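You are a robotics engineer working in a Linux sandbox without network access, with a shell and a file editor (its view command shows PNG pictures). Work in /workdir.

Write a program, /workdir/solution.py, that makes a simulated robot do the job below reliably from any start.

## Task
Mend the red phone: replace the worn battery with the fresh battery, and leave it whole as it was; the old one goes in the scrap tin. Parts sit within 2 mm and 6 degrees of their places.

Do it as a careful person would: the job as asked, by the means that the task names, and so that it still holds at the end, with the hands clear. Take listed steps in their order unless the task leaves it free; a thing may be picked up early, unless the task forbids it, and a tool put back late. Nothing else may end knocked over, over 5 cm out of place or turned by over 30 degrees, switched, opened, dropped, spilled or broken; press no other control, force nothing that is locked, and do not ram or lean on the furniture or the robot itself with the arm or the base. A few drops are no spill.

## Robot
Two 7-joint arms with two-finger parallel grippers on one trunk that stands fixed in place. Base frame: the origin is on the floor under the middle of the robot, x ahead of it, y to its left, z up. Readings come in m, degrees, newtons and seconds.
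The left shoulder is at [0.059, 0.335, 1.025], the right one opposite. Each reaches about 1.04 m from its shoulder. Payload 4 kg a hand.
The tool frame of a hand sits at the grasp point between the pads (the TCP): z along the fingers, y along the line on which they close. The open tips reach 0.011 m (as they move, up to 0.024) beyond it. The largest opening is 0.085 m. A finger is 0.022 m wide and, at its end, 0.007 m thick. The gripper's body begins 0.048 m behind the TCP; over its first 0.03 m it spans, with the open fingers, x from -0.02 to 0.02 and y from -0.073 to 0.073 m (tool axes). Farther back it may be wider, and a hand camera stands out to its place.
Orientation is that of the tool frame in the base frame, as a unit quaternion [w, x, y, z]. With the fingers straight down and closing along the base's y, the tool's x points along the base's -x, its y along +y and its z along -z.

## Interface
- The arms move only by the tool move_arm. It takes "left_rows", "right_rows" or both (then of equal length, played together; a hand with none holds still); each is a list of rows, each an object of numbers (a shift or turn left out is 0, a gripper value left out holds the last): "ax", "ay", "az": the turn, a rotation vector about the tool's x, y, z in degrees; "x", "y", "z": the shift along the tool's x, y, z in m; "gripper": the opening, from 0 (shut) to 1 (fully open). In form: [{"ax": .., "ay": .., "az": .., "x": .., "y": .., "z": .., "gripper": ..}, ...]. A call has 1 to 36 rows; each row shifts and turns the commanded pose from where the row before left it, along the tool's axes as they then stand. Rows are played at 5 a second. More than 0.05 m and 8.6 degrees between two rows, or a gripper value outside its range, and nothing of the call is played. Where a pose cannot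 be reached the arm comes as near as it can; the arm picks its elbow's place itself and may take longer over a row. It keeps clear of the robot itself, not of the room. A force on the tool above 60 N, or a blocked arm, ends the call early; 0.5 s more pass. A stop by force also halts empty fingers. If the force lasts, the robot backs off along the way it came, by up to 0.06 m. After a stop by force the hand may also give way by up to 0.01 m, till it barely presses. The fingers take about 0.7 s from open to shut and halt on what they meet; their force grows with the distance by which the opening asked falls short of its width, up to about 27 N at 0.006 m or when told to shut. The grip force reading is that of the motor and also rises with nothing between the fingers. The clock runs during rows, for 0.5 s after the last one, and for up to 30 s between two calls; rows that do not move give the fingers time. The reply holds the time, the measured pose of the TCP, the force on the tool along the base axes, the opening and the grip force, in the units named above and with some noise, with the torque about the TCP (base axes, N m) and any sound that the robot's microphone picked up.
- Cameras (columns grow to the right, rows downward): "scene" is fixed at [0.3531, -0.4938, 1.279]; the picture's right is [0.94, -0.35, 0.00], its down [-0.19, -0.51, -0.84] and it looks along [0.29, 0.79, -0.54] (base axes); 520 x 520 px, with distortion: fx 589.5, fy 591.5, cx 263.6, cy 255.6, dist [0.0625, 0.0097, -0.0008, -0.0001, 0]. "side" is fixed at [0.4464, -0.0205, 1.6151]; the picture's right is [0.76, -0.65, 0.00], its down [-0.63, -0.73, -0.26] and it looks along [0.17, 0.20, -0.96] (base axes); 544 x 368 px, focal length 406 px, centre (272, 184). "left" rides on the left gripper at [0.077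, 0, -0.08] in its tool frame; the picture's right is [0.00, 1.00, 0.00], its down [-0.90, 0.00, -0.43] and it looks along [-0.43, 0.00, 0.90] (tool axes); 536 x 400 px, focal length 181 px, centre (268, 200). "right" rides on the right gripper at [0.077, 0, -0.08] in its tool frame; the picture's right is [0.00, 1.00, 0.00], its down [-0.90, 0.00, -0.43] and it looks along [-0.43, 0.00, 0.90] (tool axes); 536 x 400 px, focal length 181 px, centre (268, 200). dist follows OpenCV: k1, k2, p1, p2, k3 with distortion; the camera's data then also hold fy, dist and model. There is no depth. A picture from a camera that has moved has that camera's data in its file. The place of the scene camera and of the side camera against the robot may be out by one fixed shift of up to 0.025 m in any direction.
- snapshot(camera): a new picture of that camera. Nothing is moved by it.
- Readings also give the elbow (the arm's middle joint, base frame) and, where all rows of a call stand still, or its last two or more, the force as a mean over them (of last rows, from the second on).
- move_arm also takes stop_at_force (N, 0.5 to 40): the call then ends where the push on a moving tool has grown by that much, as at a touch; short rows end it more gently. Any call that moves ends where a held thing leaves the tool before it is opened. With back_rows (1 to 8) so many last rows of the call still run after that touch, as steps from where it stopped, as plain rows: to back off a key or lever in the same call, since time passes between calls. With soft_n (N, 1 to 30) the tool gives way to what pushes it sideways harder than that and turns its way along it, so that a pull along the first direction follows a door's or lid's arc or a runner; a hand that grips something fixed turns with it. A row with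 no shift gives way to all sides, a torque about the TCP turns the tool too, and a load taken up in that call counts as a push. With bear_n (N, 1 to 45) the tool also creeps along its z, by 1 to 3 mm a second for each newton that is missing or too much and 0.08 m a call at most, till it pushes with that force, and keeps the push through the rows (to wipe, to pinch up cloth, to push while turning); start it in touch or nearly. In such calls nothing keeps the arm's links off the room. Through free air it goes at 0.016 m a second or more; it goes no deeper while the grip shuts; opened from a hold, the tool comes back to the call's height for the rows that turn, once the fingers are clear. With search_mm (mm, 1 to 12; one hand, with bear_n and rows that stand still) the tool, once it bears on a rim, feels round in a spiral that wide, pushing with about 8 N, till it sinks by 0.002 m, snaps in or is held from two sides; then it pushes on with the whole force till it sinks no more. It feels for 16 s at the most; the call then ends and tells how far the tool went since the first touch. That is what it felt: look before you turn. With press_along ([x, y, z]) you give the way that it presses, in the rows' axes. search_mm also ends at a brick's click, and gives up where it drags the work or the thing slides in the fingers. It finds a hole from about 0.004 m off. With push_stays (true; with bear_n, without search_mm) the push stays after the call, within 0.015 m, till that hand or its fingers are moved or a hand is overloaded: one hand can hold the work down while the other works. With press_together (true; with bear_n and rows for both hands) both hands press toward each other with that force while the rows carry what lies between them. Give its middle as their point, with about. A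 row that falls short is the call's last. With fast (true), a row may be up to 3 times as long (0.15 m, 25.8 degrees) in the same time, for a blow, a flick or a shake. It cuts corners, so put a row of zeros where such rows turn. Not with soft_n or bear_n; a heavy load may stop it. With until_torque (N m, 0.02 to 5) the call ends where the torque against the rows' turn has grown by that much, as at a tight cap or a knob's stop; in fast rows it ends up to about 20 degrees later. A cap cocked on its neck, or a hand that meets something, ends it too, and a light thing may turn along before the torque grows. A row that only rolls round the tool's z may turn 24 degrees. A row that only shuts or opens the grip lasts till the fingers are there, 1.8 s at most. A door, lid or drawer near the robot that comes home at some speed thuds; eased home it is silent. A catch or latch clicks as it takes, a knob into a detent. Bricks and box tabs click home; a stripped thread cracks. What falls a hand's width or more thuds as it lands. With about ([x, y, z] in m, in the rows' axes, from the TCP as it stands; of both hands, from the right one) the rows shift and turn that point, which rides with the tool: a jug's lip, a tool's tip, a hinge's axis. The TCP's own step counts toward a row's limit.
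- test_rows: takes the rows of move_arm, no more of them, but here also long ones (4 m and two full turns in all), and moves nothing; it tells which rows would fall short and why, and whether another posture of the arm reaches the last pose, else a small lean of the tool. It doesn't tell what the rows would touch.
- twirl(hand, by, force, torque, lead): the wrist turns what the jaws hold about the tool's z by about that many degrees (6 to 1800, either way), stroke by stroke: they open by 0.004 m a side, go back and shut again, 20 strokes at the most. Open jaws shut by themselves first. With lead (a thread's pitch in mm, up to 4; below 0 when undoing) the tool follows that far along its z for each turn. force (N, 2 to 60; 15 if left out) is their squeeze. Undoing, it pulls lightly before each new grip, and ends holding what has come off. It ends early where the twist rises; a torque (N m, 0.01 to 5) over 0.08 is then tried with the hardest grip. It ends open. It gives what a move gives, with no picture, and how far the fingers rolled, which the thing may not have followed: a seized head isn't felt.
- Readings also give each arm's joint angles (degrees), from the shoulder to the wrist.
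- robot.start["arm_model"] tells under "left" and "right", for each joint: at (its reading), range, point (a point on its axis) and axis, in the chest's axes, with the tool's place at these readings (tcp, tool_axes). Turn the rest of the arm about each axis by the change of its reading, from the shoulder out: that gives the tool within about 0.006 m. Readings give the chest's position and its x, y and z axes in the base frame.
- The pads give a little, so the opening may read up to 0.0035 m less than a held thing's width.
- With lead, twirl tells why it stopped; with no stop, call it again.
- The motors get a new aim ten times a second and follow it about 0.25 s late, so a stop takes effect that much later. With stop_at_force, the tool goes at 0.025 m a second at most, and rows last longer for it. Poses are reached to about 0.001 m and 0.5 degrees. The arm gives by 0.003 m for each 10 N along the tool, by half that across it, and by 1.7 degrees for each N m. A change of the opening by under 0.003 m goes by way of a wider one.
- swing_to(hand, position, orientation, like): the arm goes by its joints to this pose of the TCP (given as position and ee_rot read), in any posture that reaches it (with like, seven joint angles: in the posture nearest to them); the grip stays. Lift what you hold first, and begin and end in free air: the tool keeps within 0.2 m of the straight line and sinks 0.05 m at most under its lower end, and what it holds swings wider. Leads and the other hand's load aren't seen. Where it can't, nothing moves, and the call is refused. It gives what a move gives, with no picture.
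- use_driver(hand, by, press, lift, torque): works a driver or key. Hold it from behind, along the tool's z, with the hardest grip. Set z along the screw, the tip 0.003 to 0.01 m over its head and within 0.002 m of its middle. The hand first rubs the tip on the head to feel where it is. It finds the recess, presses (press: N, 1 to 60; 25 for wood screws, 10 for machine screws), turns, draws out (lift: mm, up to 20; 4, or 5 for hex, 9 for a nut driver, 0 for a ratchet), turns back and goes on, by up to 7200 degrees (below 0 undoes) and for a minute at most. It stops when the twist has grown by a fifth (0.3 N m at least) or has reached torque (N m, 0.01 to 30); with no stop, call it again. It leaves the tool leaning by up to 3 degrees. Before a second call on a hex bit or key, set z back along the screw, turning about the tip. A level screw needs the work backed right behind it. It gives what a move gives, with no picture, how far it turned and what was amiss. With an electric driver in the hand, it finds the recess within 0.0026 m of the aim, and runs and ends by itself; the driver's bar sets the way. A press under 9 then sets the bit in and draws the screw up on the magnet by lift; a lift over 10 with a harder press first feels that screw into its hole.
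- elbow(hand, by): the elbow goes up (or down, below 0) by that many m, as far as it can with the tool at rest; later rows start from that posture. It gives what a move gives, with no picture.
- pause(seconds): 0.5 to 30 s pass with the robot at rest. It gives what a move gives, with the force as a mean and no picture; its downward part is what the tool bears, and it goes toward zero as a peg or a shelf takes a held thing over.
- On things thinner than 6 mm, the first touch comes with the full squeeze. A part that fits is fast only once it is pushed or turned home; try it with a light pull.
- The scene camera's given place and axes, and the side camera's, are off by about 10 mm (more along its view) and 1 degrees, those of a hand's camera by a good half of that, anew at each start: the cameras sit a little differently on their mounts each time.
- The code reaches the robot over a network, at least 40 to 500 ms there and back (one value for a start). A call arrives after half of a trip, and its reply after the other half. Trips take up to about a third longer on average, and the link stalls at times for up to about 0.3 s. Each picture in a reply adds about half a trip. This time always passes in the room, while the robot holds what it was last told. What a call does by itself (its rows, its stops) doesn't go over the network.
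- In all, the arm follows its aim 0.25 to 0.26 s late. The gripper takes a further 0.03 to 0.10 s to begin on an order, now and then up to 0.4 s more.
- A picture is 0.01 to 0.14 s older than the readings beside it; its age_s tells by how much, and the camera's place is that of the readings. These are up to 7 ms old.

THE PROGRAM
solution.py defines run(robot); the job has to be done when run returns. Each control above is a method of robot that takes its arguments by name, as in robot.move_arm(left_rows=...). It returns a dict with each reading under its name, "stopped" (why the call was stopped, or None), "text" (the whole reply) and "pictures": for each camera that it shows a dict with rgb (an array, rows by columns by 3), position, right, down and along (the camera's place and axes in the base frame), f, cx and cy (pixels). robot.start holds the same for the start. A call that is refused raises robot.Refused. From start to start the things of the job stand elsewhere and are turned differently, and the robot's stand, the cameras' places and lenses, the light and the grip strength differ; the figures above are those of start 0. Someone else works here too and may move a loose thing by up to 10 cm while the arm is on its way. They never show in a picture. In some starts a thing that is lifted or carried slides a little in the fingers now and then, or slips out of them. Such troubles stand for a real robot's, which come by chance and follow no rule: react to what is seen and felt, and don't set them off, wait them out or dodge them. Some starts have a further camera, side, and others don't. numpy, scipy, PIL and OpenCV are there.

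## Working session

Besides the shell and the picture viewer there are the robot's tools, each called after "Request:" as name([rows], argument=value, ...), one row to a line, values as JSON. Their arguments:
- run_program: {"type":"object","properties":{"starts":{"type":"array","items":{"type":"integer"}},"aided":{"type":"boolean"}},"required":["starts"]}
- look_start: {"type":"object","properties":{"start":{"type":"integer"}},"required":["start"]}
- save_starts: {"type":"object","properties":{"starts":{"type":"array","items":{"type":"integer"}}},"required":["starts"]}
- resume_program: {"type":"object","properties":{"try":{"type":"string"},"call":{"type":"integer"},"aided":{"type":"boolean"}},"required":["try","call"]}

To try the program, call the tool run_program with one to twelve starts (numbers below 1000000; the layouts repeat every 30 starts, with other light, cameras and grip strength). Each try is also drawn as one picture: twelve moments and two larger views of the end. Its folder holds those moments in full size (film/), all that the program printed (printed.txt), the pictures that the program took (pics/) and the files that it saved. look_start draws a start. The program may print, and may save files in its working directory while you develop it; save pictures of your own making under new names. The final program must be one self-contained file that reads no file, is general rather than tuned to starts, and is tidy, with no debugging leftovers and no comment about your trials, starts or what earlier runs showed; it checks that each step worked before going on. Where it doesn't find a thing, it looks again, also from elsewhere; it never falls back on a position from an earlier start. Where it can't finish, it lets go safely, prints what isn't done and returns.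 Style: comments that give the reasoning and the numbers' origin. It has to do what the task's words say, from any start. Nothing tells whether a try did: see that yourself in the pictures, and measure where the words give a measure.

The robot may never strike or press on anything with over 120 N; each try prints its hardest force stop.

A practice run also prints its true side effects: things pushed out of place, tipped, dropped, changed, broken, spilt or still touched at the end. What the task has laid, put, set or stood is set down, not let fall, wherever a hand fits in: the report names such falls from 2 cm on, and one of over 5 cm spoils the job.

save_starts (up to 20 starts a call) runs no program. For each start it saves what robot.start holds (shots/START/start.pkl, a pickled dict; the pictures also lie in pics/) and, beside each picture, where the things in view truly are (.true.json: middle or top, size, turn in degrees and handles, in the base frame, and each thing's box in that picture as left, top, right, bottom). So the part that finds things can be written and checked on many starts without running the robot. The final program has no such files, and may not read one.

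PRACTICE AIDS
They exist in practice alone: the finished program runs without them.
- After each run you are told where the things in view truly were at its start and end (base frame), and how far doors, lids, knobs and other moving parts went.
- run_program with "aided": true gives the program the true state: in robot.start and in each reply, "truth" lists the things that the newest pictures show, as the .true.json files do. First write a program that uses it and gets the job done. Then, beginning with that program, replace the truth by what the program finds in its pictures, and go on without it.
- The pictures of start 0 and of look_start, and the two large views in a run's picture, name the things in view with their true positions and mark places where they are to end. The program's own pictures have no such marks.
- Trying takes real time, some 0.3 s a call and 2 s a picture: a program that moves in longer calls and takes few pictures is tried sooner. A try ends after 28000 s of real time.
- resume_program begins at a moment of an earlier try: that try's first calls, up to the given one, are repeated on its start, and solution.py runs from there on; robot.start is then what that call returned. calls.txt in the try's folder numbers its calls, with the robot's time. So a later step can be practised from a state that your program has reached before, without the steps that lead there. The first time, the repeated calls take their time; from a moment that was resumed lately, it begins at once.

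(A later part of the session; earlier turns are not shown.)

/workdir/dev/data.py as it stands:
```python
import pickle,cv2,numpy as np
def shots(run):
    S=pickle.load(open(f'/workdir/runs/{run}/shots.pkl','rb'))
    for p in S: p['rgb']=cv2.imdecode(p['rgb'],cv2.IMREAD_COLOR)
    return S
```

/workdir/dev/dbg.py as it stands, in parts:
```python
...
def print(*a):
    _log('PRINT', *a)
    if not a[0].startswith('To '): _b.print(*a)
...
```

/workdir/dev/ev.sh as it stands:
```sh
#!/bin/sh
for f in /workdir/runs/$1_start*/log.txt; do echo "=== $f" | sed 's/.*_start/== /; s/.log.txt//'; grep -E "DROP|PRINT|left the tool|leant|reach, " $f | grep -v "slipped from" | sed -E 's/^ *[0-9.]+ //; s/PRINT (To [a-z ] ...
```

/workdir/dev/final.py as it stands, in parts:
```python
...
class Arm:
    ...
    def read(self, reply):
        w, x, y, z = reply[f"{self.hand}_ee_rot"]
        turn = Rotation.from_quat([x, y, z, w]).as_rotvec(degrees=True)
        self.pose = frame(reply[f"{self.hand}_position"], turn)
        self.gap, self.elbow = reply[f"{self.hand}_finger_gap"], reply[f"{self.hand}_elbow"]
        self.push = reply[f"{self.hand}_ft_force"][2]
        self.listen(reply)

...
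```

```bash
cd /workdir/runs; ls 032_start0; tail -12 032_start0/log.txt | cut -c1-200; tail -3 032_start0/calls.txt; cat 032_start0/printed.txt | tail; grep -E "draw|reach_round F" 032_start5/log.txt | cut -c1-140
```

```text
log.txt
pics
printed.txt
solution.py
1067.7 #448 reach_round True span 18 goal (677.9 116.3 765.0 y39.4 t0.0) deeper -0.2 F 0.3
1070.3 #449 set_gap 17.8 at (678.1 116.8 765.4 y39.5 t0.3) tips 740.9 F [-0.3, 0.7, -1.0]
1075.1 #452 measure_grip (681.4 119.1 779.0 y130.3 t0.0) true(678 117 783.8 y130 t0) hand [-3.3 -0.5 25.1]
1079.9 #455 measure_grip (676.2 119.5 787.3 y89.9 t0.0) true(674 120 790.8 y89 t0) hand [-1.5 -0.4 23.4]
1086.3 #457       move_arm ['stopped in row 9 '] [0.6761, 0.1201, 0.7657] [-0.5, -0.2, 1.0] 0.0178
1086.3 #457 height_over -2.9 at (677.6 119.7 742.3 y90.0 t0.0) F 1.0
1088.1 #458 set_gap 25.5 at (676.1 119.9 765.8 y-0.8 t0.1) tips 741.7 F [-0.2, 0.2, 0.1]
1095.1 #461 see (675.6 121.7 742.3 y89.6 t1.1)true(675 120 745.8 y89 t0)
1103.4 #465 measure from (677.6 119.7 742.3 y90.0 t0.0) -> (675.7 119.4 746.0 y89.5 t0.0)true(675 120 745.8 y89 t0)
1113.2 #469 reach_round True span 53 goal (675.7 119.4 761.7 y89.5 t0.0) deeper 0.4 F 0.9
1115.6 #470 set_gap 52.7 at (676.2 119.5 761.6 y89.4 t0.2) tips 740.9 F [-0.3, 0.0, -0.1]
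1120.3 #473 measure_grip (675.6 119.4 784.0 y89.5 t0.0) true(675 119 784.8 y89 t0) hand [-0.6 -0.4 16.6]
 407.6 #207 reach_round False span 53 goal (647.4 219.7 758.8 y139.3 t2.7) deeper -25.0 F 0.2
 413.1 #210 reach_round False span 53 goal (644.6 222.0 758.8 y139.3 t2.7) deeper -30.9 F 2.1
 420.7 #215 reach_round False span 53 goal (650.1 217.3 758.9 y139.3 t2.7) deeper -14.3 F 0.1
 426.4 #218 reach_round False span 53 goal (642.6 223.8 758.7 y139.3 t2.7) deeper -29.3 F 0.3
 432.3 #221 reach_round False span 53 goal (652.1 215.6 758.9 y139.3 t2.7) deeper -15.0 F 0.6
 445.4 #226 draw [-24.   6.   0.] to (623.4 225.3 765.0 y139.4 t0.2)
 475.6 #239 reach_round False span 53 goal (628.6 224.5 758.3 y139.1 t2.8) deeper -26.0 F 0.3
 481.2 #242 reach_round False span 53 goal (625.9 226.9 758.3 y139.1 t2.8) deeper -26.1 F 0.3
 489.1 #247 reach_round False span 53 goal (631.4 222.1 758.3 y139.1 t2.8) deeper -8.3 F 0.3
 494.8 #250 reach_round False span 53 goal (623.9 228.6 758.2 y139.1 t2.8) deeper -32.0 F 2.1
 500.4 #253 reach_round False span 53 goal (633.4 220.4 758.3 y139.1 t2.8) deeper -19.2 F 0.2
 513.8 #258 draw [-25.   0.   0.] to (604.4 222.0 765.1 y138.8 t0.3)
 547.0 #273 reach_round False span 53 goal (607.6 223.0 758.6 y138.6 t2.6) deeper -4.1 F 1.3
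 555.8 #278 reach_round False span 53 goal (604.9 225.4 758.5 y138.6 t2.6) deeper -4.2 F 1.5
 564.5 #283 reach_round False span 53 goal (610.3 220.6 758.6 y138.6 t2.6) deeper -5.5 F 0.4
 573.4 #288 reach_round False span 53 goal (602.9 227.1 758.5 y138.6 t2.6) deeper -3.1 F 0.7
 582.2 #293 reach_round False span 53 goal (612.3 218.8 758.6 y138.6 t2.6) deeper -5.8 F 0.1
 595.5 #298 draw [25.  0.  0.] to (632.7 223.5 764.9 y138.8 t0.3)
 627.2 #312 reach_round False span 53 goal (629.8 224.9 758.6 y138.1 t2.7) deeper -4.0 F 0.9
 636.1 #317 reach_round False span 53 goal (627.1 227.3 758.6 y138.1 t2.7) deeper -3.6 F 0.2
 644.8 #322 reach_round False span 53 goal (632.5 222.5 758.6 y138.1 t2.7) deeper -4.0 F 2.0
 650.8 #325 reach_round False span 53 goal (625.1 229.1 758.5 y138.1 t2.7) deeper -25.8 F 0.2
 656.5 #328 reach_round False span 53 goal (634.5 220.7 758.7 y138.1 t2.7) deeper -21.2 F 0.5
 669.8 #333 draw [-24.   6.   0.] to (606.2 231.4 765.0 y138.2 t0.1)tail: cannot open '032_start0/calls.txt' for reading: No such file or directory
```

Request:
run_program(starts=[36,37,38,40,42,45,47,49], aided=true)

```text
start 36: the program ran to its end; ended at 1168 s after 612 calls; force stops 0; side effects: none; picture: runs/033_start36/film.png
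truly, at the start (base frame, m): red phone body middle [0.678, 0.1, 0.765], turned -90.0 degrees; fresh battery middle [0.715, 0.005, 0.754], turned -101.0 degrees; red back shell middle [0.678, 0.1, 0.768], turned -90.0 degrees; tin top [0.699, 0.254, 0.744], turned -101.0 degrees; new screen middle [0.585, -0.114, 0.753], turned -90.0 degrees; blue phone middle [0.585, -0.206, 0.756], turned -90.0 degrees; scrap tin middle [0.699, 0.254, 0.755], turned -101.0 degrees; press parts mat middle [0.662, -0.16, 0.746], turned -90.0 degrees; pressure plate middle [0.739, -0.114, 0.756], turned -90.0 degrees; battery mat middle [0.715, 0.005, 0.746], turned -101.0 degrees; yellow rubber pad middle [0.739, -0.206, 0.754], turned -90.0 degrees
truly, at the end (base frame, m): red phone body middle [0.678, 0.036, 0.76], turned -88.0 degrees; fresh battery middle [0.672, 0.099, 0.762], turned -89.0 degrees; battery strap middle [0.581, 0.166, 0.743], turned 2.0 degrees; red back shell middle [0.579, -0.003, 0.744], turned -93.0 degrees; worn battery middle [0.698, 0.254, 0.746], turned -90.0 degrees; tin top [0.699, 0.254, 0.744], turned -101.0 degrees; scrap tin middle [0.699, 0.254, 0.755], turned -101.0 degrees; battery mat middle [0.715, 0.003, 0.746], turned -100.0 degrees; red phone leaflet middle [0.874, 0.21, 0.885], turned -90.0 degrees; new screen middle [0.585, -0.114, 0.753], turned -90.0 degrees; blue phone middle [0.585, -0.206, 0.756], turned -90.0 degrees; pressure plate middle [0.739, -0.114, 0.756], turned -90.0 degrees; press parts mat middle [0.662, -0.16, 0.746], turned -90.0 degrees; yellow rubber pad middle [0.739, -0.206, 0.754], turned -90.0 degrees
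Stopped: 12 goes failed. Not done: put in the fresh battery; put on the strap; put on the back shell.

start 37: the program ran to its end; ended at 813 s after 371 calls; force stops 0; side effects: none; picture: runs/033_start37/film.png
truly, at the start (base frame, m): red phone body middle [0.678, 0.2, 0.765], turned -90.0 degrees; fresh battery middle [0.63, 0.104, 0.754], turned -99.0 degrees; red back shell middle [0.678, 0.2, 0.768], turned -90.0 degrees; tin top [0.655, 0.325, 0.744], turned -69.0 degrees; door lever middle [0.339, 0.672, 1.021], turned to -0.0 degrees (shut 0.0, open 40.0); scrap tin middle [0.655, 0.325, 0.755], turned -69.0 degrees; new screen middle [0.585, -0.014, 0.753], turned -90.0 degrees; blue phone middle [0.585, -0.106, 0.756], turned -90.0 degrees; battery mat middle [0.63, 0.104, 0.746], turned -99.0 degrees; press parts mat middle [0.662, -0.06, 0.746], turned -90.0 degrees
truly, at the end (base frame, m): red phone body middle [0.678, 0.2, 0.765], turned -90.0 degrees; fresh battery middle [0.671, 0.2, 0.766], turned -90.0 degrees; red back shell middle [0.678, 0.2, 0.768], turned -90.0 degrees; worn battery middle [0.657, 0.307, 0.746], turned -85.0 degrees; tin top [0.655, 0.325, 0.744], turned -69.0 degrees; scrap tin middle [0.655, 0.325, 0.755], turned -69.0 degrees; battery mat middle [0.63, 0.104, 0.746], turned -99.0 degrees; red phone leaflet middle [0.862, 0.266, 0.885], turned -93.0 degrees; new screen middle [0.585, -0.014, 0.753], turned -90.0 degrees; pressure plate middle [0.739, -0.014, 0.756], turned -90.0 degrees; press parts mat middle [0.662, -0.06, 0.746], turned -90.0 degrees; blue phone middle [0.585, -0.106, 0.756], turned -90.0 degrees; washer mat middle [0.673, -0.423, 0.746], turned -90.0 degrees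; yellow rubber pad middle [0.739, -0.106, 0.754], turned -90.0 degrees
truly, parts that move: door lever turns from 0 (shut) to 40 (open) degrees: -0 at the start, -0 to -0 on the way, -0 at the end
The phone is mended.

start 38: the program ran to its end; ended at 695 s after 304 calls; force stops 0; side effects: none; picture: runs/033_start38/film.png
truly, at the start (base frame, m): red phone body middle [0.678, 0.1, 0.765], turned -90.0 degrees; fresh battery middle [0.671, 0.003, 0.754], turned -90.0 degrees; red back shell middle [0.678, 0.1, 0.768], turned -90.0 degrees; tin top [0.632, 0.215, 0.744], turned -81.0 degrees; new screen middle [0.585, -0.114, 0.753], turned -90.0 degrees; blue phone middle [0.585, -0.206, 0.756], turned -90.0 degrees; press parts mat middle [0.662, -0.16, 0.746], turned -90.0 degrees; door lever middle [0.339, 0.572, 1.021], turned to -0.0 degrees (shut 0.0, open 40.0); battery mat middle [0.671, 0.003, 0.746], turned -90.0 degrees; scrap tin middle [0.632, 0.215, 0.755], turned -81.0 degrees; pressure plate middle [0.739, -0.114, 0.756], turned -90.0 degrees; yellow rubber pad middle [0.739, -0.206, 0.754], turned -90.0 degrees; red phone leaflet middle [0.867, 0.159, 0.885], turned -92.0 degrees
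truly, at the end (base frame, m): red phone body middle [0.678, 0.1, 0.765], turned -90.0 degrees; fresh battery middle [0.671, 0.1, 0.766], turned -90.0 degrees; red back shell middle [0.678, 0.1, 0.768], turned -90.0 degrees; worn battery middle [0.63, 0.213, 0.746], turned -90.0 degrees; tin top [0.632, 0.215, 0.744], turned -81.0 degrees; scrap tin middle [0.632, 0.215, 0.755], turned -81.0 degrees; battery mat middle [0.671, 0.003, 0.746], turned -90.0 degrees; red phone leaflet middle [0.867, 0.159, 0.885], turned -92.0 degrees; new screen middle [0.585, -0.114, 0.753], turned -90.0 degrees; blue phone middle [0.585, -0.206, 0.756], turned -90.0 degrees; pressure plate middle [0.739, -0.114, 0.756], turned -90.0 degrees; press parts mat middle [0.662, -0.16, 0.746], turned -90.0 degrees; yellow rubber pad middle [0.739, -0.206, 0.754], turned -90.0 degrees
truly, parts that move: door lever turns from 0 (shut) to 40 (open) degrees: -0 at the start, -0 to -0 on the way, -0 at the end
The phone is mended.

start 40: the program ran to its end; ended at 882 s after 364 calls; force stops 0; side effects: none; picture: runs/033_start40/film.png
truly, at the start (base frame, m): red phone body middle [0.678, 0.1, 0.765], turned -90.0 degrees; fresh battery middle [0.683, 0.003, 0.754], turned -88.0 degrees; red back shell middle [0.678, 0.1, 0.768], turned -90.0 degrees; tin top [0.67, 0.27, 0.744], turned -120.0 degrees; new screen middle [0.585, -0.114, 0.753], turned -90.0 degrees; blue phone middle [0.585, -0.206, 0.756], turned -90.0 degrees; press parts mat middle [0.662, -0.16, 0.746], turned -90.0 degrees; door lever middle [0.339, 0.572, 1.021], turned to -0.0 degrees (shut 0.0, open 40.0); pressure plate middle [0.739, -0.114, 0.756], turned -90.0 degrees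; yellow rubber pad middle [0.739, -0.206, 0.754], turned -90.0 degrees; battery mat middle [0.683, 0.003, 0.746], turned -88.0 degrees; scrap tin middle [0.67, 0.27, 0.755], turned -120.0 degrees; red phone leaflet middle [0.866, 0.199, 0.885], turned -88.0 degrees; screen press leaflet middle [0.882, -0.345, 0.885], turned -90.0 degrees
truly, at the end (base frame, m): red phone body middle [0.678, 0.1, 0.765], turned -90.0 degrees; fresh battery middle [0.671, 0.1, 0.766], turned -90.0 degrees; red back shell middle [0.678, 0.1, 0.768], turned -90.0 degrees; worn battery middle [0.668, 0.269, 0.746], turned 90.0 degrees; tin top [0.67, 0.27, 0.744], turned -120.0 degrees; scrap tin middle [0.67, 0.27, 0.755], turned -120.0 degrees; battery mat middle [0.683, 0.003, 0.746], turned -88.0 degrees; red phone leaflet middle [0.866, 0.199, 0.885], turned -88.0 degrees; new screen middle [0.585, -0.114, 0.753], turned -90.0 degrees; blue phone middle [0.585, -0.206, 0.756], turned -90.0 degrees; pressure plate middle [0.739, -0.114, 0.756], turned -90.0 degrees; press parts mat middle [0.662, -0.16, 0.746], turned -90.0 degrees; yellow rubber pad middle [0.739, -0.206, 0.754], turned -90.0 degrees
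truly, parts that move: door lever turns from 0 (shut) to 40 (open) degrees: -0 at the start, -0 to -0 on the way, -0 at the end
The phone is mended.

start 42: the program ran to its end; ended at 694 s after 310 calls; force stops 0; side effects: none; picture: runs/033_start42/film.png
truly, at the start (base frame, m): red phone body middle [0.678, 0.1, 0.765], turned -90.0 degrees; fresh battery middle [0.736, 0.003, 0.754], turned -88.0 degrees; red back shell middle [0.678, 0.1, 0.768], turned -90.0 degrees; tin top [0.662, 0.274, 0.744], turned -93.0 degrees; blue phone middle [0.585, -0.206, 0.756], turned -90.0 degrees; new screen middle [0.585, -0.114, 0.753], turned -90.0 degrees; press parts mat middle [0.662, -0.16, 0.746], turned -90.0 degrees; yellow rubber pad middle [0.739, -0.206, 0.754], turned -90.0 degrees; pressure plate middle [0.739, -0.114, 0.756], turned -90.0 degrees; door lever middle [0.339, 0.572, 1.021], turned to -0.0 degrees (shut 0.0, open 40.0); scrap tin middle [0.662, 0.274, 0.755], turned -93.0 degrees; battery mat middle [0.736, 0.003, 0.746], turned -88.0 degrees; screen press leaflet middle [0.882, -0.345, 0.885], turned -90.0 degrees; red phone leaflet middle [0.855, 0.291, 0.885], turned -89.0 degrees
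truly, at the end (base frame, m): red phone body middle [0.678, 0.1, 0.765], turned -90.0 degrees; fresh battery middle [0.671, 0.1, 0.766], turned -90.0 degrees; red back shell middle [0.678, 0.1, 0.768], turned -90.0 degrees; worn battery middle [0.663, 0.271, 0.746], turned -90.0 degrees; tin top [0.663, 0.274, 0.744], turned -93.0 degrees; scrap tin middle [0.663, 0.274, 0.755], turned -93.0 degrees; battery mat middle [0.736, 0.003, 0.746], turned -88.0 degrees; new screen middle [0.585, -0.114, 0.753], turned -90.0 degrees; red phone leaflet middle [0.855, 0.291, 0.885], turned -89.0 degrees; blue phone middle [0.585, -0.206, 0.756], turned -90.0 degrees; pressure plate middle [0.739, -0.114, 0.756], turned -90.0 degrees; press parts mat middle [0.662, -0.16, 0.746], turned -90.0 degrees; yellow rubber pad middle [0.739, -0.206, 0.754], turned -90.0 degrees
truly, parts that move: door lever turns from 0 (shut) to 40 (open) degrees: -0 at the start, -0 to -0 on the way, -0 at the end
The phone is mended.

start 45: the program ran to its end; ended at 601 s after 298 calls; force stops 0; side effects: none; picture: runs/033_start45/film.png
truly, at the start (base frame, m): red phone body middle [0.678, 0.1, 0.765], turned -90.0 degrees; fresh battery middle [0.617, -0.001, 0.754], turned -88.0 degrees; red back shell middle [0.678, 0.1, 0.768], turned -90.0 degrees; tin top [0.708, 0.253, 0.744], turned -110.0 degrees; door lever middle [0.339, 0.572, 1.021], turned to -0.0 degrees (shut 0.0, open 40.0); scrap tin middle [0.708, 0.253, 0.755], turned -110.0 degrees; new screen middle [0.585, -0.114, 0.753], turned -90.0 degrees; blue phone middle [0.585, -0.206, 0.756], turned -90.0 degrees; battery mat middle [0.617, -0.001, 0.746], turned -88.0 degrees; press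 parts mat middle [0.662, -0.16, 0.746], turned -90.0 degrees; red phone leaflet middle [0.873, 0.169, 0.885], turned -92.0 degrees; pressure plate middle [0.739, -0.114, 0.756], turned -90.0 degrees
truly, at the end (base frame, m): red phone body middle [0.678, 0.1, 0.765], turned -90.0 degrees; fresh battery middle [0.671, 0.1, 0.766], turned -90.0 degrees; red back shell middle [0.678, 0.1, 0.768], turned -90.0 degrees; worn battery middle [0.705, 0.25, 0.746], turned -90.0 degrees; tin top [0.708, 0.253, 0.744], turned -110.0 degrees; battery mat middle [0.617, -0.001, 0.746], turned -88.0 degrees; scrap tin middle [0.708, 0.253, 0.755], turned -110.0 degrees; red phone leaflet middle [0.873, 0.169, 0.885], turned -92.0 degrees; new screen middle [0.585, -0.114, 0.753], turned -90.0 degrees; blue phone middle [0.585, -0.206, 0.756], turned -90.0 degrees; pressure plate middle [0.739, -0.114, 0.756], turned -90.0 degrees; press parts mat middle [0.662, -0.16, 0.746], turned -90.0 degrees; yellow rubber pad middle [0.739, -0.206, 0.754], turned -90.0 degrees
truly, parts that move: door lever turns from 0 (shut) to 40 (open) degrees: -0 at the start, -0 to -0 on the way, -0 at the end
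The phone is mended.

start 47: the program ran to its end; ended at 1221 s after 560 calls; force stops 0; side effects: none; picture: runs/033_start47/film.png
truly, at the start (base frame, m): red phone body middle [0.728, 0.2, 0.765], turned -90.0 degrees; fresh battery middle [0.749, 0.113, 0.754], turned -93.0 degrees; red back shell middle [0.728, 0.2, 0.768], turned -90.0 degrees; tin top [0.684, 0.306, 0.744], turned -91.0 degrees; blue phone middle [0.635, -0.106, 0.756], turned -90.0 degrees; new screen middle [0.635, -0.014, 0.753], turned -90.0 degrees; press parts mat middle [0.712, -0.06, 0.746], turned -90.0 degrees; yellow rubber pad middle [0.789, -0.106, 0.754], turned -90.0 degrees; scrap tin middle [0.684, 0.306, 0.755], turned -91.0 degrees; pressure plate middle [0.789, -0.014, 0.756], turned -90.0 degrees; door lever middle [0.389, 0.672, 1.021], turned to -0.0 degrees (shut 0.0, open 40.0); battery mat middle [0.749, 0.113, 0.746], turned -93.0 degrees; screen press leaflet middle [0.932, -0.245, 0.885], turned -90.0 degrees; washer mat middle [0.723, -0.423, 0.746], turned -90.0 degrees
truly, at the end (base frame, m): red phone body middle [0.728, 0.2, 0.765], turned -90.0 degrees; fresh battery middle [0.721, 0.2, 0.766], turned -90.0 degrees; red back shell middle [0.728, 0.2, 0.768], turned -90.0 degrees; worn battery middle [0.682, 0.304, 0.746], turned -88.0 degrees; tin top [0.684, 0.306, 0.744], turned -91.0 degrees; scrap tin middle [0.684, 0.306, 0.755], turned -91.0 degrees; battery mat middle [0.749, 0.113, 0.746], turned -93.0 degrees; red phone leaflet middle [0.912, 0.299, 0.885], turned -93.0 degrees; new screen middle [0.635, -0.014, 0.753], turned -90.0 degrees; pressure plate middle [0.789, -0.014, 0.756], turned -90.0 degrees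; press parts mat middle [0.712, -0.06, 0.746], turned -90.0 degrees; blue phone middle [0.635, -0.106, 0.756], turned -90.0 degrees; yellow rubber pad middle [0.789, -0.106, 0.754], turned -90.0 degrees
truly, parts that move: door lever turns from 0 (shut) to 40 (open) degrees: -0 at the start, -0 to -0 on the way, -0 at the end
The phone is mended.

start 49: the program ran to its end; ended at 562 s after 293 calls; force stops 0; side effects: none; picture: runs/033_start49/film.png
truly, at the start (base frame, m): red phone body middle [0.678, 0.1, 0.765], turned -90.0 degrees; fresh battery middle [0.642, 0.002, 0.754], turned -100.0 degrees; red back shell middle [0.678, 0.1, 0.768], turned -90.0 degrees; tin top [0.649, 0.259, 0.744], turned -71.0 degrees; new screen middle [0.585, -0.114, 0.753], turned -90.0 degrees; blue phone middle [0.585, -0.206, 0.756], turned -90.0 degrees; door lever middle [0.339, 0.572, 1.021], turned to -0.0 degrees (shut 0.0, open 40.0); press parts mat middle [0.662, -0.16, 0.746], turned -90.0 degrees; battery mat middle [0.642, 0.002, 0.746], turned -100.0 degrees; pressure plate middle [0.739, -0.114, 0.756], turned -90.0 degrees; yellow rubber pad middle [0.739, -0.206, 0.754], turned -90.0 degrees; scrap tin middle [0.649, 0.259, 0.755], turned -71.0 degrees; red phone leaflet middle [0.878, 0.215, 0.885], turned -89.0 degrees; screen press leaflet middle [0.882, -0.345, 0.885], turned -90.0 degrees
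truly, at the end (base frame, m): red phone body middle [0.678, 0.1, 0.765], turned -90.0 degrees; fresh battery middle [0.671, 0.1, 0.766], turned -90.0 degrees; red back shell middle [0.678, 0.1, 0.768], turned -90.0 degrees; worn battery middle [0.647, 0.258, 0.746], turned -90.0 degrees; tin top [0.649, 0.26, 0.744], turned -71.0 degrees; scrap tin middle [0.649, 0.26, 0.755], turned -71.0 degrees; battery mat middle [0.642, 0.002, 0.746], turned -100.0 degrees; new screen middle [0.585, -0.114, 0.753], turned -90.0 degrees; red phone leaflet middle [0.878, 0.215, 0.885], turned -89.0 degrees; blue phone middle [0.585, -0.206, 0.756], turned -90.0 degrees; pressure plate middle [0.739, -0.114, 0.756], turned -90.0 degrees; press parts mat middle [0.662, -0.16, 0.746], turned -90.0 degrees; yellow rubber pad middle [0.739, -0.206, 0.754], turned -90.0 degrees
truly, parts that move: door lever turns from 0 (shut) to 40 (open) degrees: -0 at the start, -0 to -0 on the way, -0 at the end
The phone is mended.
```

```bash
cd /workdir/dev; ./ev.sh 033 | grep -v "out of reach"| grep -v " elbow " | cut -c1-110
```

```text
== 36
#90 DROP worn battery at [0.6801, 0.1486, 0.802] [([0.671, 0.1, 0.767], -90.0, 0)]
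#140 DROP fresh battery at [0.6704, 0.1008, 0.803] [([0.692, 0.05, 0.748], -89.0, 4)]
#195 DROP fresh battery at [0.6437, 0.1002, 0.8035] [([0.577, 0.093, 0.754], -90.0, 23)]
#249 DROP fresh battery at [0.6628, 0.1011, 0.7964] [([0.65, 0.108, 0.767], -89.0, 21)]
#270 DROP fresh battery at [0.5437, 0.0929, 0.8017] [([0.57, 0.103, 0.754], -72.0, 23)]
#292 DROP fresh battery at [0.5494, 0.0998, 0.8062] [([0.557, 0.108, 0.746], -84.0, 6)]
#351 the fresh battery did not snap home.
#389 DROP fresh battery at [0.6433, 0.1006, 0.8044] [([0.583, 0.1, 0.756], -69.0, 23)]
#441 DROP fresh battery at [0.5951, 0.099, 0.8005] [([0.542, 0.099, 0.742], -90.0, 0)]
#486 the fresh battery did not snap home.
#514 DROP fresh battery at [0.5938, 0.0982, 0.8009] [([0.647, 0.101, 0.762], -91.0, 0)]
#548 DROP fresh battery at [0.5406, 0.1038, 0.8016] [([0.566, 0.103, 0.746], -90.0, 7)]
#580 the fresh battery did not snap home.
#580 Stopped: 12 goes failed. Not done: put in the fresh battery; put on the strap; put on the back shell.
== 37
#44 NATURAL row 8 at 0.5291, 0.1991, 0.8008
#89 DROP strap at [0.711, 0.1061, 0.802] [([0.705, 0.12, 0.743], -92.0, 0)]
#110 DROP worn battery at [0.6629, 0.2512, 0.8018] [([0.671, 0.2, 0.767], -91.0, 0)]
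#134 DROP worn battery at [0.6532, 0.3247, 0.801] [([0.657, 0.307, 0.746], -85.0, 0)]
#158 DROP fresh battery at [0.6705, 0.1982, 0.8004] [([0.646, 0.148, 0.756], -82.0, 26)]
#209 DROP fresh battery at [0.6095, 0.2483, 0.8025] [([0.568, 0.275, 0.747], -95.0, 13)]
#314 DROP back shell at [0.6777, 0.2008, 0.8004] [([0.614, 0.2, 0.768], -91.0, 5)]
#351 The phone is mended.
== 38
#90 DROP worn battery at [0.6485, 0.1671, 0.8015] [([0.667, 0.146, 0.756], -85.0, 39)]
#150 DROP worn battery at [0.6289, 0.2172, 0.8014] [([0.608, 0.161, 0.772], -91.0, 0)]
#225 DROP strap at [0.6249, 0.0399, 0.8011] [([0.6, 0.008, 0.743], -91.0, 0)]
#293 The phone is mended.
== 40
#91 DROP worn battery at [0.6702, 0.1563, 0.8014] [([0.671, 0.11, 0.767], -88.0, 4)]
#110 NATURAL row 9 at 0.6674, 0.266, 0.8045
#158 DROP worn battery at [0.6602, 0.2424, 0.8031] [([0.628, 0.175, 0.748], 92.0, 180)]
#259 DROP strap at [0.6703, 0.1, 0.802] [([0.664, 0.136, 0.757], -90.0, 34)]
#353 The phone is mended.
== 42
#63 DROP strap at [0.6773, 0.1699, 0.8007] [([0.675, 0.134, 0.758], -92.0, 35)]
#112 DROP worn battery at [0.663, 0.2431, 0.8028] [([0.666, 0.195, 0.746], -89.0, 9)]
#142 DROP worn battery at [0.5619, 0.1093, 0.8005] [([0.602, 0.16, 0.746], -80.0, 11)]
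#299 The phone is mended.
== 45
#111 DROP fresh battery at [0.6722, 0.0992, 0.8027] [([0.643, 0.047, 0.756], -88.0, 27)]
#161 DROP fresh battery at [0.6793, 0.0777, 0.8033] [([0.702, 0.038, 0.745], -90.0, 8)]
#193 DROP fresh battery at [0.6243, 0.1598, 0.802] [([0.662, 0.107, 0.77], -90.0, 3)]
#287 The phone is mended.
== 47
#67 DROP strap at [0.608, 0.1974, 0.8027] [([0.624, 0.202, 0.746], -95.0, 162)]
#114 the fingers missed the strap.
#174 DROP worn battery at [0.6824, 0.3047, 0.8032] [([0.7, 0.25, 0.771], -90.0, 17)]
#224 DROP worn battery at [0.5703, 0.266, 0.7953] [([0.568, 0.266, 0.742], -90.0, 0)]
#356 DROP strap at [0.7181, 0.2005, 0.8012] [([0.618, 0.205, 0.743], -106.0, 0)]
#450 DROP strap at [0.7206, 0.1998, 0.7988] [([0.681, 0.199, 0.771], -89.0, 1)]
#467 DROP strap at [0.72, 0.2013, 0.7999] [([0.68, 0.201, 0.771], -85.0, 1)]
#480 DROP strap at [0.7214, 0.1989, 0.8019] [([0.684, 0.2, 0.771], -79.0, 1)]
#536 The phone is mended.
== 49
#66 DROP strap at [0.7, 0.171, 0.8032] [([0.681, 0.147, 0.757], -82.0, 32)]
#81 the strap has moved.
#188 DROP strap at [0.6702, 0.0995, 0.803] [([0.682, 0.138, 0.757], -94.0, 34)]
#285 The phone is mended.
```

```bash
cd /workdir/dev; python3 - <<'EOF'
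exec(open('/workdir/dev/common.py').read())
last=None
for p in shots('033_start36'):
    t=p['truth'].get('red phone body')
    if t and (t['centre'],t['yaw'],t['tilt'])!=last:
        last=(t['centre'],t['yaw'],t['tilt']); print(p['n'],p['tag'],last)
EOF
```

```text
4 get_ready ([0.678, 0.1, 0.765], -90.0, 0)
175 put_on/take/move_to_open/set_down/bring_over/measure_grip ([0.677, 0.116, 0.781], -97.0, 67)
199 put_on/locate/measure/look_over/look_from ([0.677, 0.114, 0.781], -94.0, 62)
249 put_on/bring_over/measure_grip ([0.679, 0.105, 0.776], -88.0, 32)
254 put_on/locate/measure/look_over/look_from ([0.682, 0.074, 0.768], -80.0, 0)
319 put_on/measure_grip ([0.678, 0.064, 0.768], -88.0, 11)
324 put_on/measure_grip ([0.679, 0.065, 0.768], -88.0, 6)
329 put_on/measure_grip ([0.677, 0.062, 0.767], -90.0, 8)
334 put_on/measure_grip ([0.678, 0.061, 0.767], -90.0, 8)
339 put_on/measure_grip ([0.678, 0.062, 0.767], -90.0, 7)
351 put_on/see/look_over/look_from ([0.678, 0.061, 0.768], -91.0, 0)
369 put_on/take/move_to_open/pick/measure_grip ([0.678, 0.057, 0.763], -90.0, 32)
393 put_on/locate/measure/look_over/look_from ([0.678, 0.056, 0.763], -89.0, 31)
469 put_on/measure_grip ([0.678, 0.052, 0.761], -90.0, 27)
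474 put_on/measure_grip ([0.678, 0.048, 0.764], -90.0, 14)
486 put_on/see/look_over/look_from ([0.677, 0.044, 0.763], -90.0, 13)
497 put_on/take/move_to_open/map_bench/survey/look_from ([0.677, 0.044, 0.763], -89.0, 13)
533 put_on/take/move_to_open/map_bench/survey/look_from ([0.678, 0.044, 0.763], -90.0, 13)
543 put_on/take/move_to_open/pick/grip/reach_round ([0.678, 0.042, 0.763], -89.0, 12)
580 put_on/see/look_over/look_from ([0.678, 0.036, 0.76], -88.0, 10)
```

View /workdir/runs/033_start36/film.png

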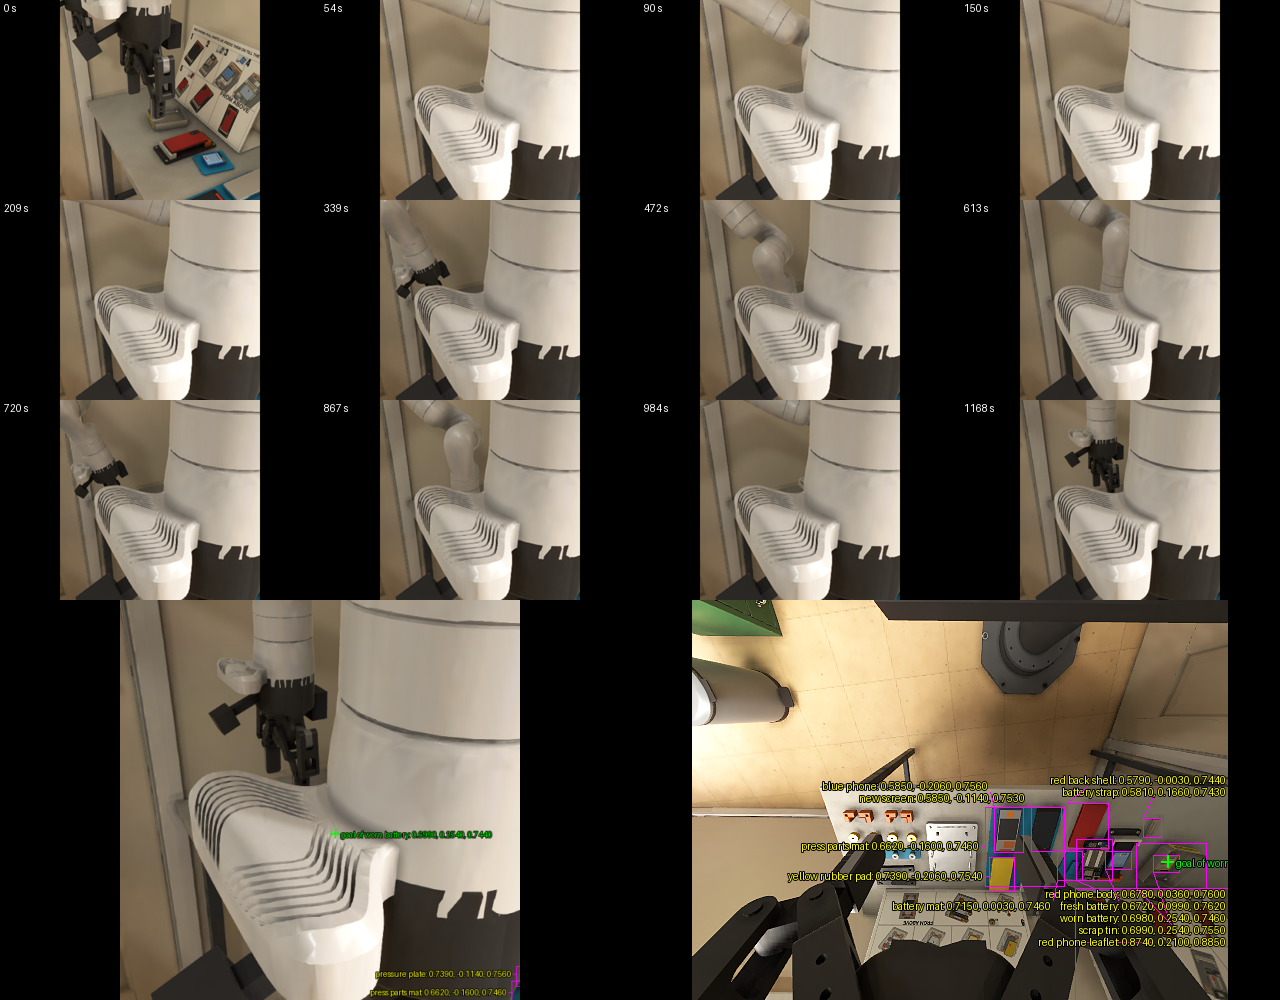

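```bash
cd /workdir/dev; awk '/#1[4-7][0-9] /' ../runs/033_start36/log.txt | cut -c1-170; python3 - <<'EOF'
exec(open('/workdir/dev/common.py').read())
S=[p for p in shots('033_start36') if 150<=p['n']<=176]
print([p['n'] for p in S])
S=S[-4:]
cv2.imwrite('/tmp/m.png',np.vstack([np.hstack([cv2.resize(p['rgb'][60:340,100:440],None,fx=1.7,fy=1.7,interpolation=cv2.INTER_CUBIC) for p in S[i:i+2]]) for i in (0,2)])[...,::-1])
EOF
```

```text
 292.5 #140 measure_grip (716.1 4.9 782.6 y-10.2 t0.0) true(715 5 784.2 y-10 t0) hand [-0.4  0.  19.6]
 292.5 #140 DROP fresh battery at [0.6704, 0.1008, 0.803] [([0.692, 0.05, 0.748], -89.0, 4)]
 296.7 #141       move_arm [''] [0.6704, 0.1008, 0.803] [-0.1, -0.2, 0.1] 0.0369
 296.7 #141 PRINT To put in the fresh battery: the fresh battery slipped from the fingers.
 298.6 #142 set_gap 52.7 at (670.4 100.8 803.1 y-0.1 t3.8) tips 781.8 F [0.1, 0.1, -0.5]
 298.6 #142 == put_on fresh battery () elbow max 0.3719
 311.3 #146 measure from (672.1 100.8 783.5 y0.0 t0.0) -> Nonetrue(692 50 750.2 y1 t4)
 328.4 #152 measure from (692.2 49.9 750.5 y0.3 t4.3) -> (692.7 49.5 749.3 y0.7 t4.7)true(692 50 750.2 y1 t4)
 333.7 #154       move_arm ['stopped in row 11'] [0.6935, 0.0469, 0.7848] [0.8, 1.1, 1.5] 0.0528
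 333.7 #154 reach_round False span 45 goal (693.0 48.0 767.0 y0.7 t4.7) deeper -17.8 F 1.5
 342.3 #159 locate_tin (697.9 255.3 743.5 y-10.0 t0.0) {'top': [0.699, 0.254, 0.744], 'yaw': -101.0}
 342.3 #159 spot (542.3 99.7 744.0 y0.2 t0.0)
 349.5 #161       move_arm ['stopped in row 11'] [0.6925, 0.0467, 0.7833] [-0.4, 0.8, 0.7] 0.0528
 349.5 #161 reach_round False span 45 goal (693.0 48.0 767.0 y0.7 t4.7) deeper -16.3 F 0.7
 364.4 #168 reach_round True span 60 goal (692.9 48.9 764.5 y90.8 t2.8) deeper -0.1 F 0.4
 367.0 #169 set_gap 60.1 at (692.9 48.5 765.2 y91.2 t2.8) tips 745.1 F [0.3, -0.2, 2.3]
 371.8 #171       move_arm ['stops so far: 1', 'stopped in row 6 (left hand): the arm was blocked; the commanded pose is now the measured '] [0.6865, 0.0536, 0.7731] [0.6
 371.8 #172 measure_grip (685.9 54.4 756.2 y0.6 t4.0) true(686 54 758.2 y1 t4) hand [ 0.  -0.1 16.9]
 374.5 #173       move_arm ['stops so far: 2', 'stopped in row 6 (left hand): the arm was blocked; the commanded pose is now the measured '] [0.6802, 0.0558, 0.7725] [1.5
 376.8 #174       move_arm ['heard: pop', 'stops so far: 2'] [0.544, 0.1, 0.8044] [0.6, -0.3, -0.4] 0.0601
 376.8 #175 measure_grip (543.5 99.9 787.5 y0.2 t0.0) true(543 99 789.2 y1 t1) hand [-0.  -0.  16.9]
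 379.9 #176       move_arm ['stops so far: 2'] [0.5417, 0.1012, 0.7674] [-0.5, 0.5, -0.6] 0.0601
 381.9 #177       move_arm ['stops so far: 2', 'stopped in row 6 '] [0.5411, 0.1, 0.7608] [-0.9, -1.3, -0.6] 0.0601
 381.9 #177 height_over -0.1 at (540.6 99.9 743.9 y0.2 t0.0) F -0.6
 383.6 #178       move_arm ['stops so far: 2'] [0.5424, 0.0994, 0.7606] [0.3, -0.4, 0.7] 0.0686
 383.6 #178 set_gap 68.6 at (542.4 99.4 760.6 y91.0 t2.5) tips 742.0 F [0.3, -0.4, 0.7]
 385.7 #179       move_arm ['stops so far: 2'] [0.5409, 0.0999, 0.7997] [-0.2, -0.3, 0.5] 0.0686
[150, 152, 157, 159, 165, 172, 175]
```

View /tmp/m.png

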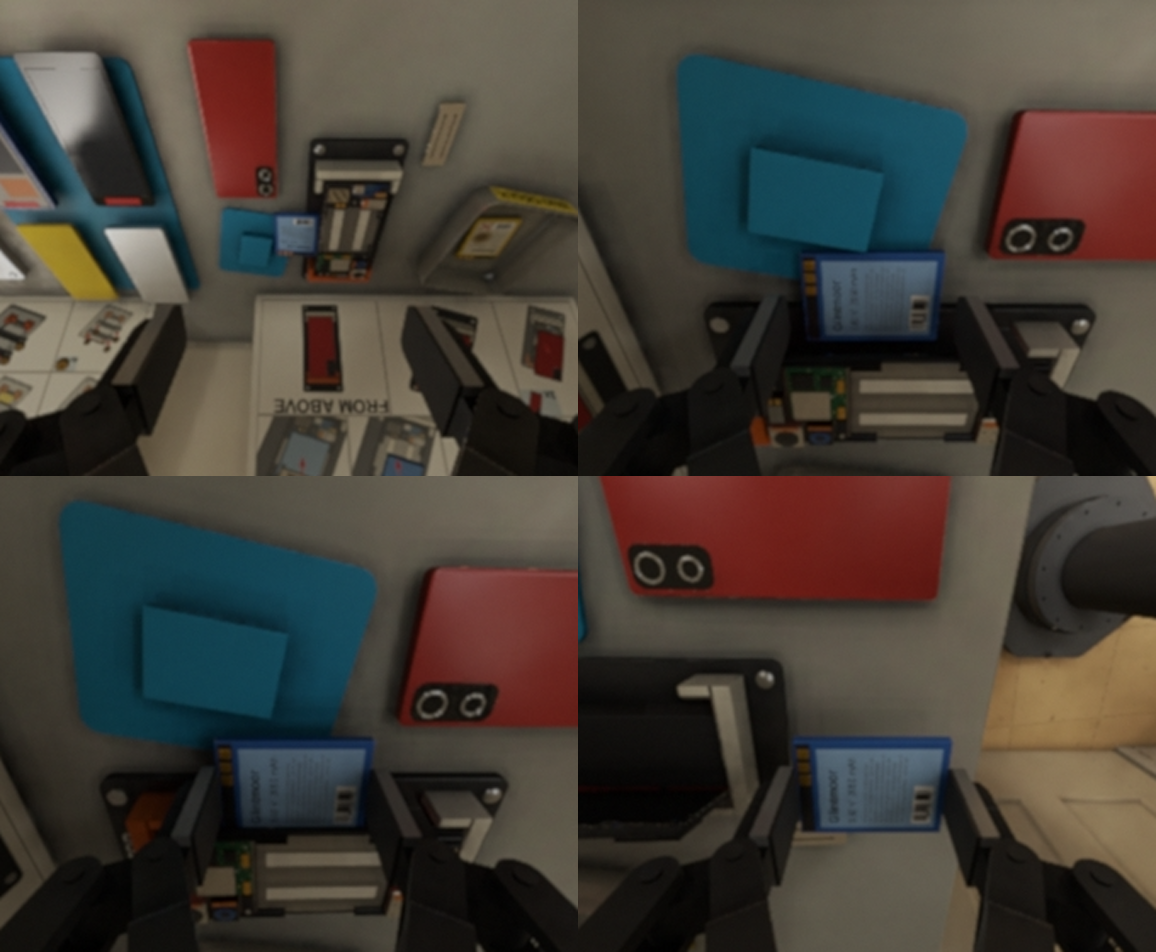

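```bash
cd /workdir/dev; grep -E "#17[0-4] " ../runs/033_start36/log.txt | sed -E "s/; the commanded[^]]*//" | cut -c1-220; grep -l "blocked" ../runs/*/log.txt; grep -h "blocked" ../runs/0[12]*/log.txt | sed -E "s/; the commanded[^]]*//" | cut -c1-200 | head; grep -n "arm.move(\|self.bring(" p_job.py | cut -c1-150
```

```text
 371.8 #171       move_arm ['stops so far: 1', 'stopped in row 6 (left hand): the arm was blocked] [0.6865, 0.0536, 0.7731] [0.6, -0.3, -4.2] 0.0601
 371.8 #172 measure_grip (685.9 54.4 756.2 y0.6 t4.0) true(686 54 758.2 y1 t4) hand [ 0.  -0.1 16.9]
 374.5 #173       move_arm ['stops so far: 2', 'stopped in row 6 (left hand): the arm was blocked] [0.6802, 0.0558, 0.7725] [1.5, -1.6, -4.9] 0.0601
 376.8 #174       move_arm ['heard: pop', 'stops so far: 2'] [0.544, 0.1, 0.8044] [0.6, -0.3, -0.4] 0.0601
../runs/010_start12/log.txt
../runs/021_start21/log.txt
../runs/033_start36/log.txt
   # 48.6 ['the left upper arm leant on something, up to 66 N', 'hardest press of base, trunk or arm so far: 65 N', 'stops so far: 1', 'stopped in row 10 (left hand): the arm was blocked (upper arm on
   # 51.3 ['the left upper arm leant on something, up to 40 N', 'hardest press of base, trunk or arm so far: 65 N', 'stops so far: 2', 'stopped in row 2 (left hand): the arm was blocked] [0.6535, 0.40
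 447.3 #201       move_arm ['the left upper arm leant on something, up to 45 N', 'hardest press of base, trunk or arm so far: 40 N', 'stops so far: 1', 'stopped in row 31 (left hand): the arm was bloc
 448.3 #202       move_arm ['the left upper arm leant on something, up to 57 N', 'hardest press of base, trunk or arm so far: 50 N', 'stops so far: 2', 'stopped in row 2 (left hand): the arm was block
38:            self.arm.move(pointing_down((x, y, self.bench + 0.24), max(0, least_yaw((x, y))), 20), gap=OPEN)
96:        self.arm.move(pointing_down(position, yaw, pitch), gap=OPEN)
203:            self.arm.move(raised(self.arm.aim, short), step=10 * MM)
208:        self.arm.move(raised(tool, max(0, self.bench + 80 * MM - tool[2, 3])))
219:        self.arm.move(raised(above, 15 * MM), gap=PRESSING_GAP)
220:        self.arm.move(above)
225:        self.arm.move(raised(above, 15 * MM), step=10 * MM)
252:        if arm.move(before, step=5 * MM, gap=span + FINGER_PLAY, stop_at=4):
260:            touched = arm.move(goal, step=2 * MM, stop_at=4) or arm.push > 3
264:            arm.move(goal @ frame((0, 0, -3 * MM)))
298:        self.arm.move(above, step=10 * MM, gap=PRESSING_GAP, stop_at=4)
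310:        if self.arm.move(raised(self.arm.aim, 10 * MM), step=2 * MM, stop_at=20):
319:        stopped = self.arm.move(pose @ inverse(self.in_hand), **options)
330:            self.bring(self.facing(level((*far[:2, 3], height), yaw_of(self.phone)), inverse(self.in_hand)))
331:        self.bring(raised(place, height - place[2, 3]))
350:                self.arm.move(raised(origin, self.arm.aim[2, 3] - origin[2, 3]))
351:            self.arm.move(raised(origin, -5 * MM), step=2 * MM, stop_at=3)
362:        touched = self.bring(raised(place, 6 * MM), step=5 * MM, stop_at=4) or self.arm.feel_down(14 * MM)
428:        arm.move(raised(arm.aim, long), step=10 * MM)
431:            arm.move(tool)
432:        if not arm.move(raised(leaning, 5 * MM), step=5 * MM, stop_at=3):
437:            arm.move(tool)
474:            self.bring(raised(target, 9 * MM), step=5 * MM)
476:            self.bring(raised(target, 9 * MM))
477:            self.bring(raised(target, -3 * MM), step=1.5 * MM, stop_at=3)
```

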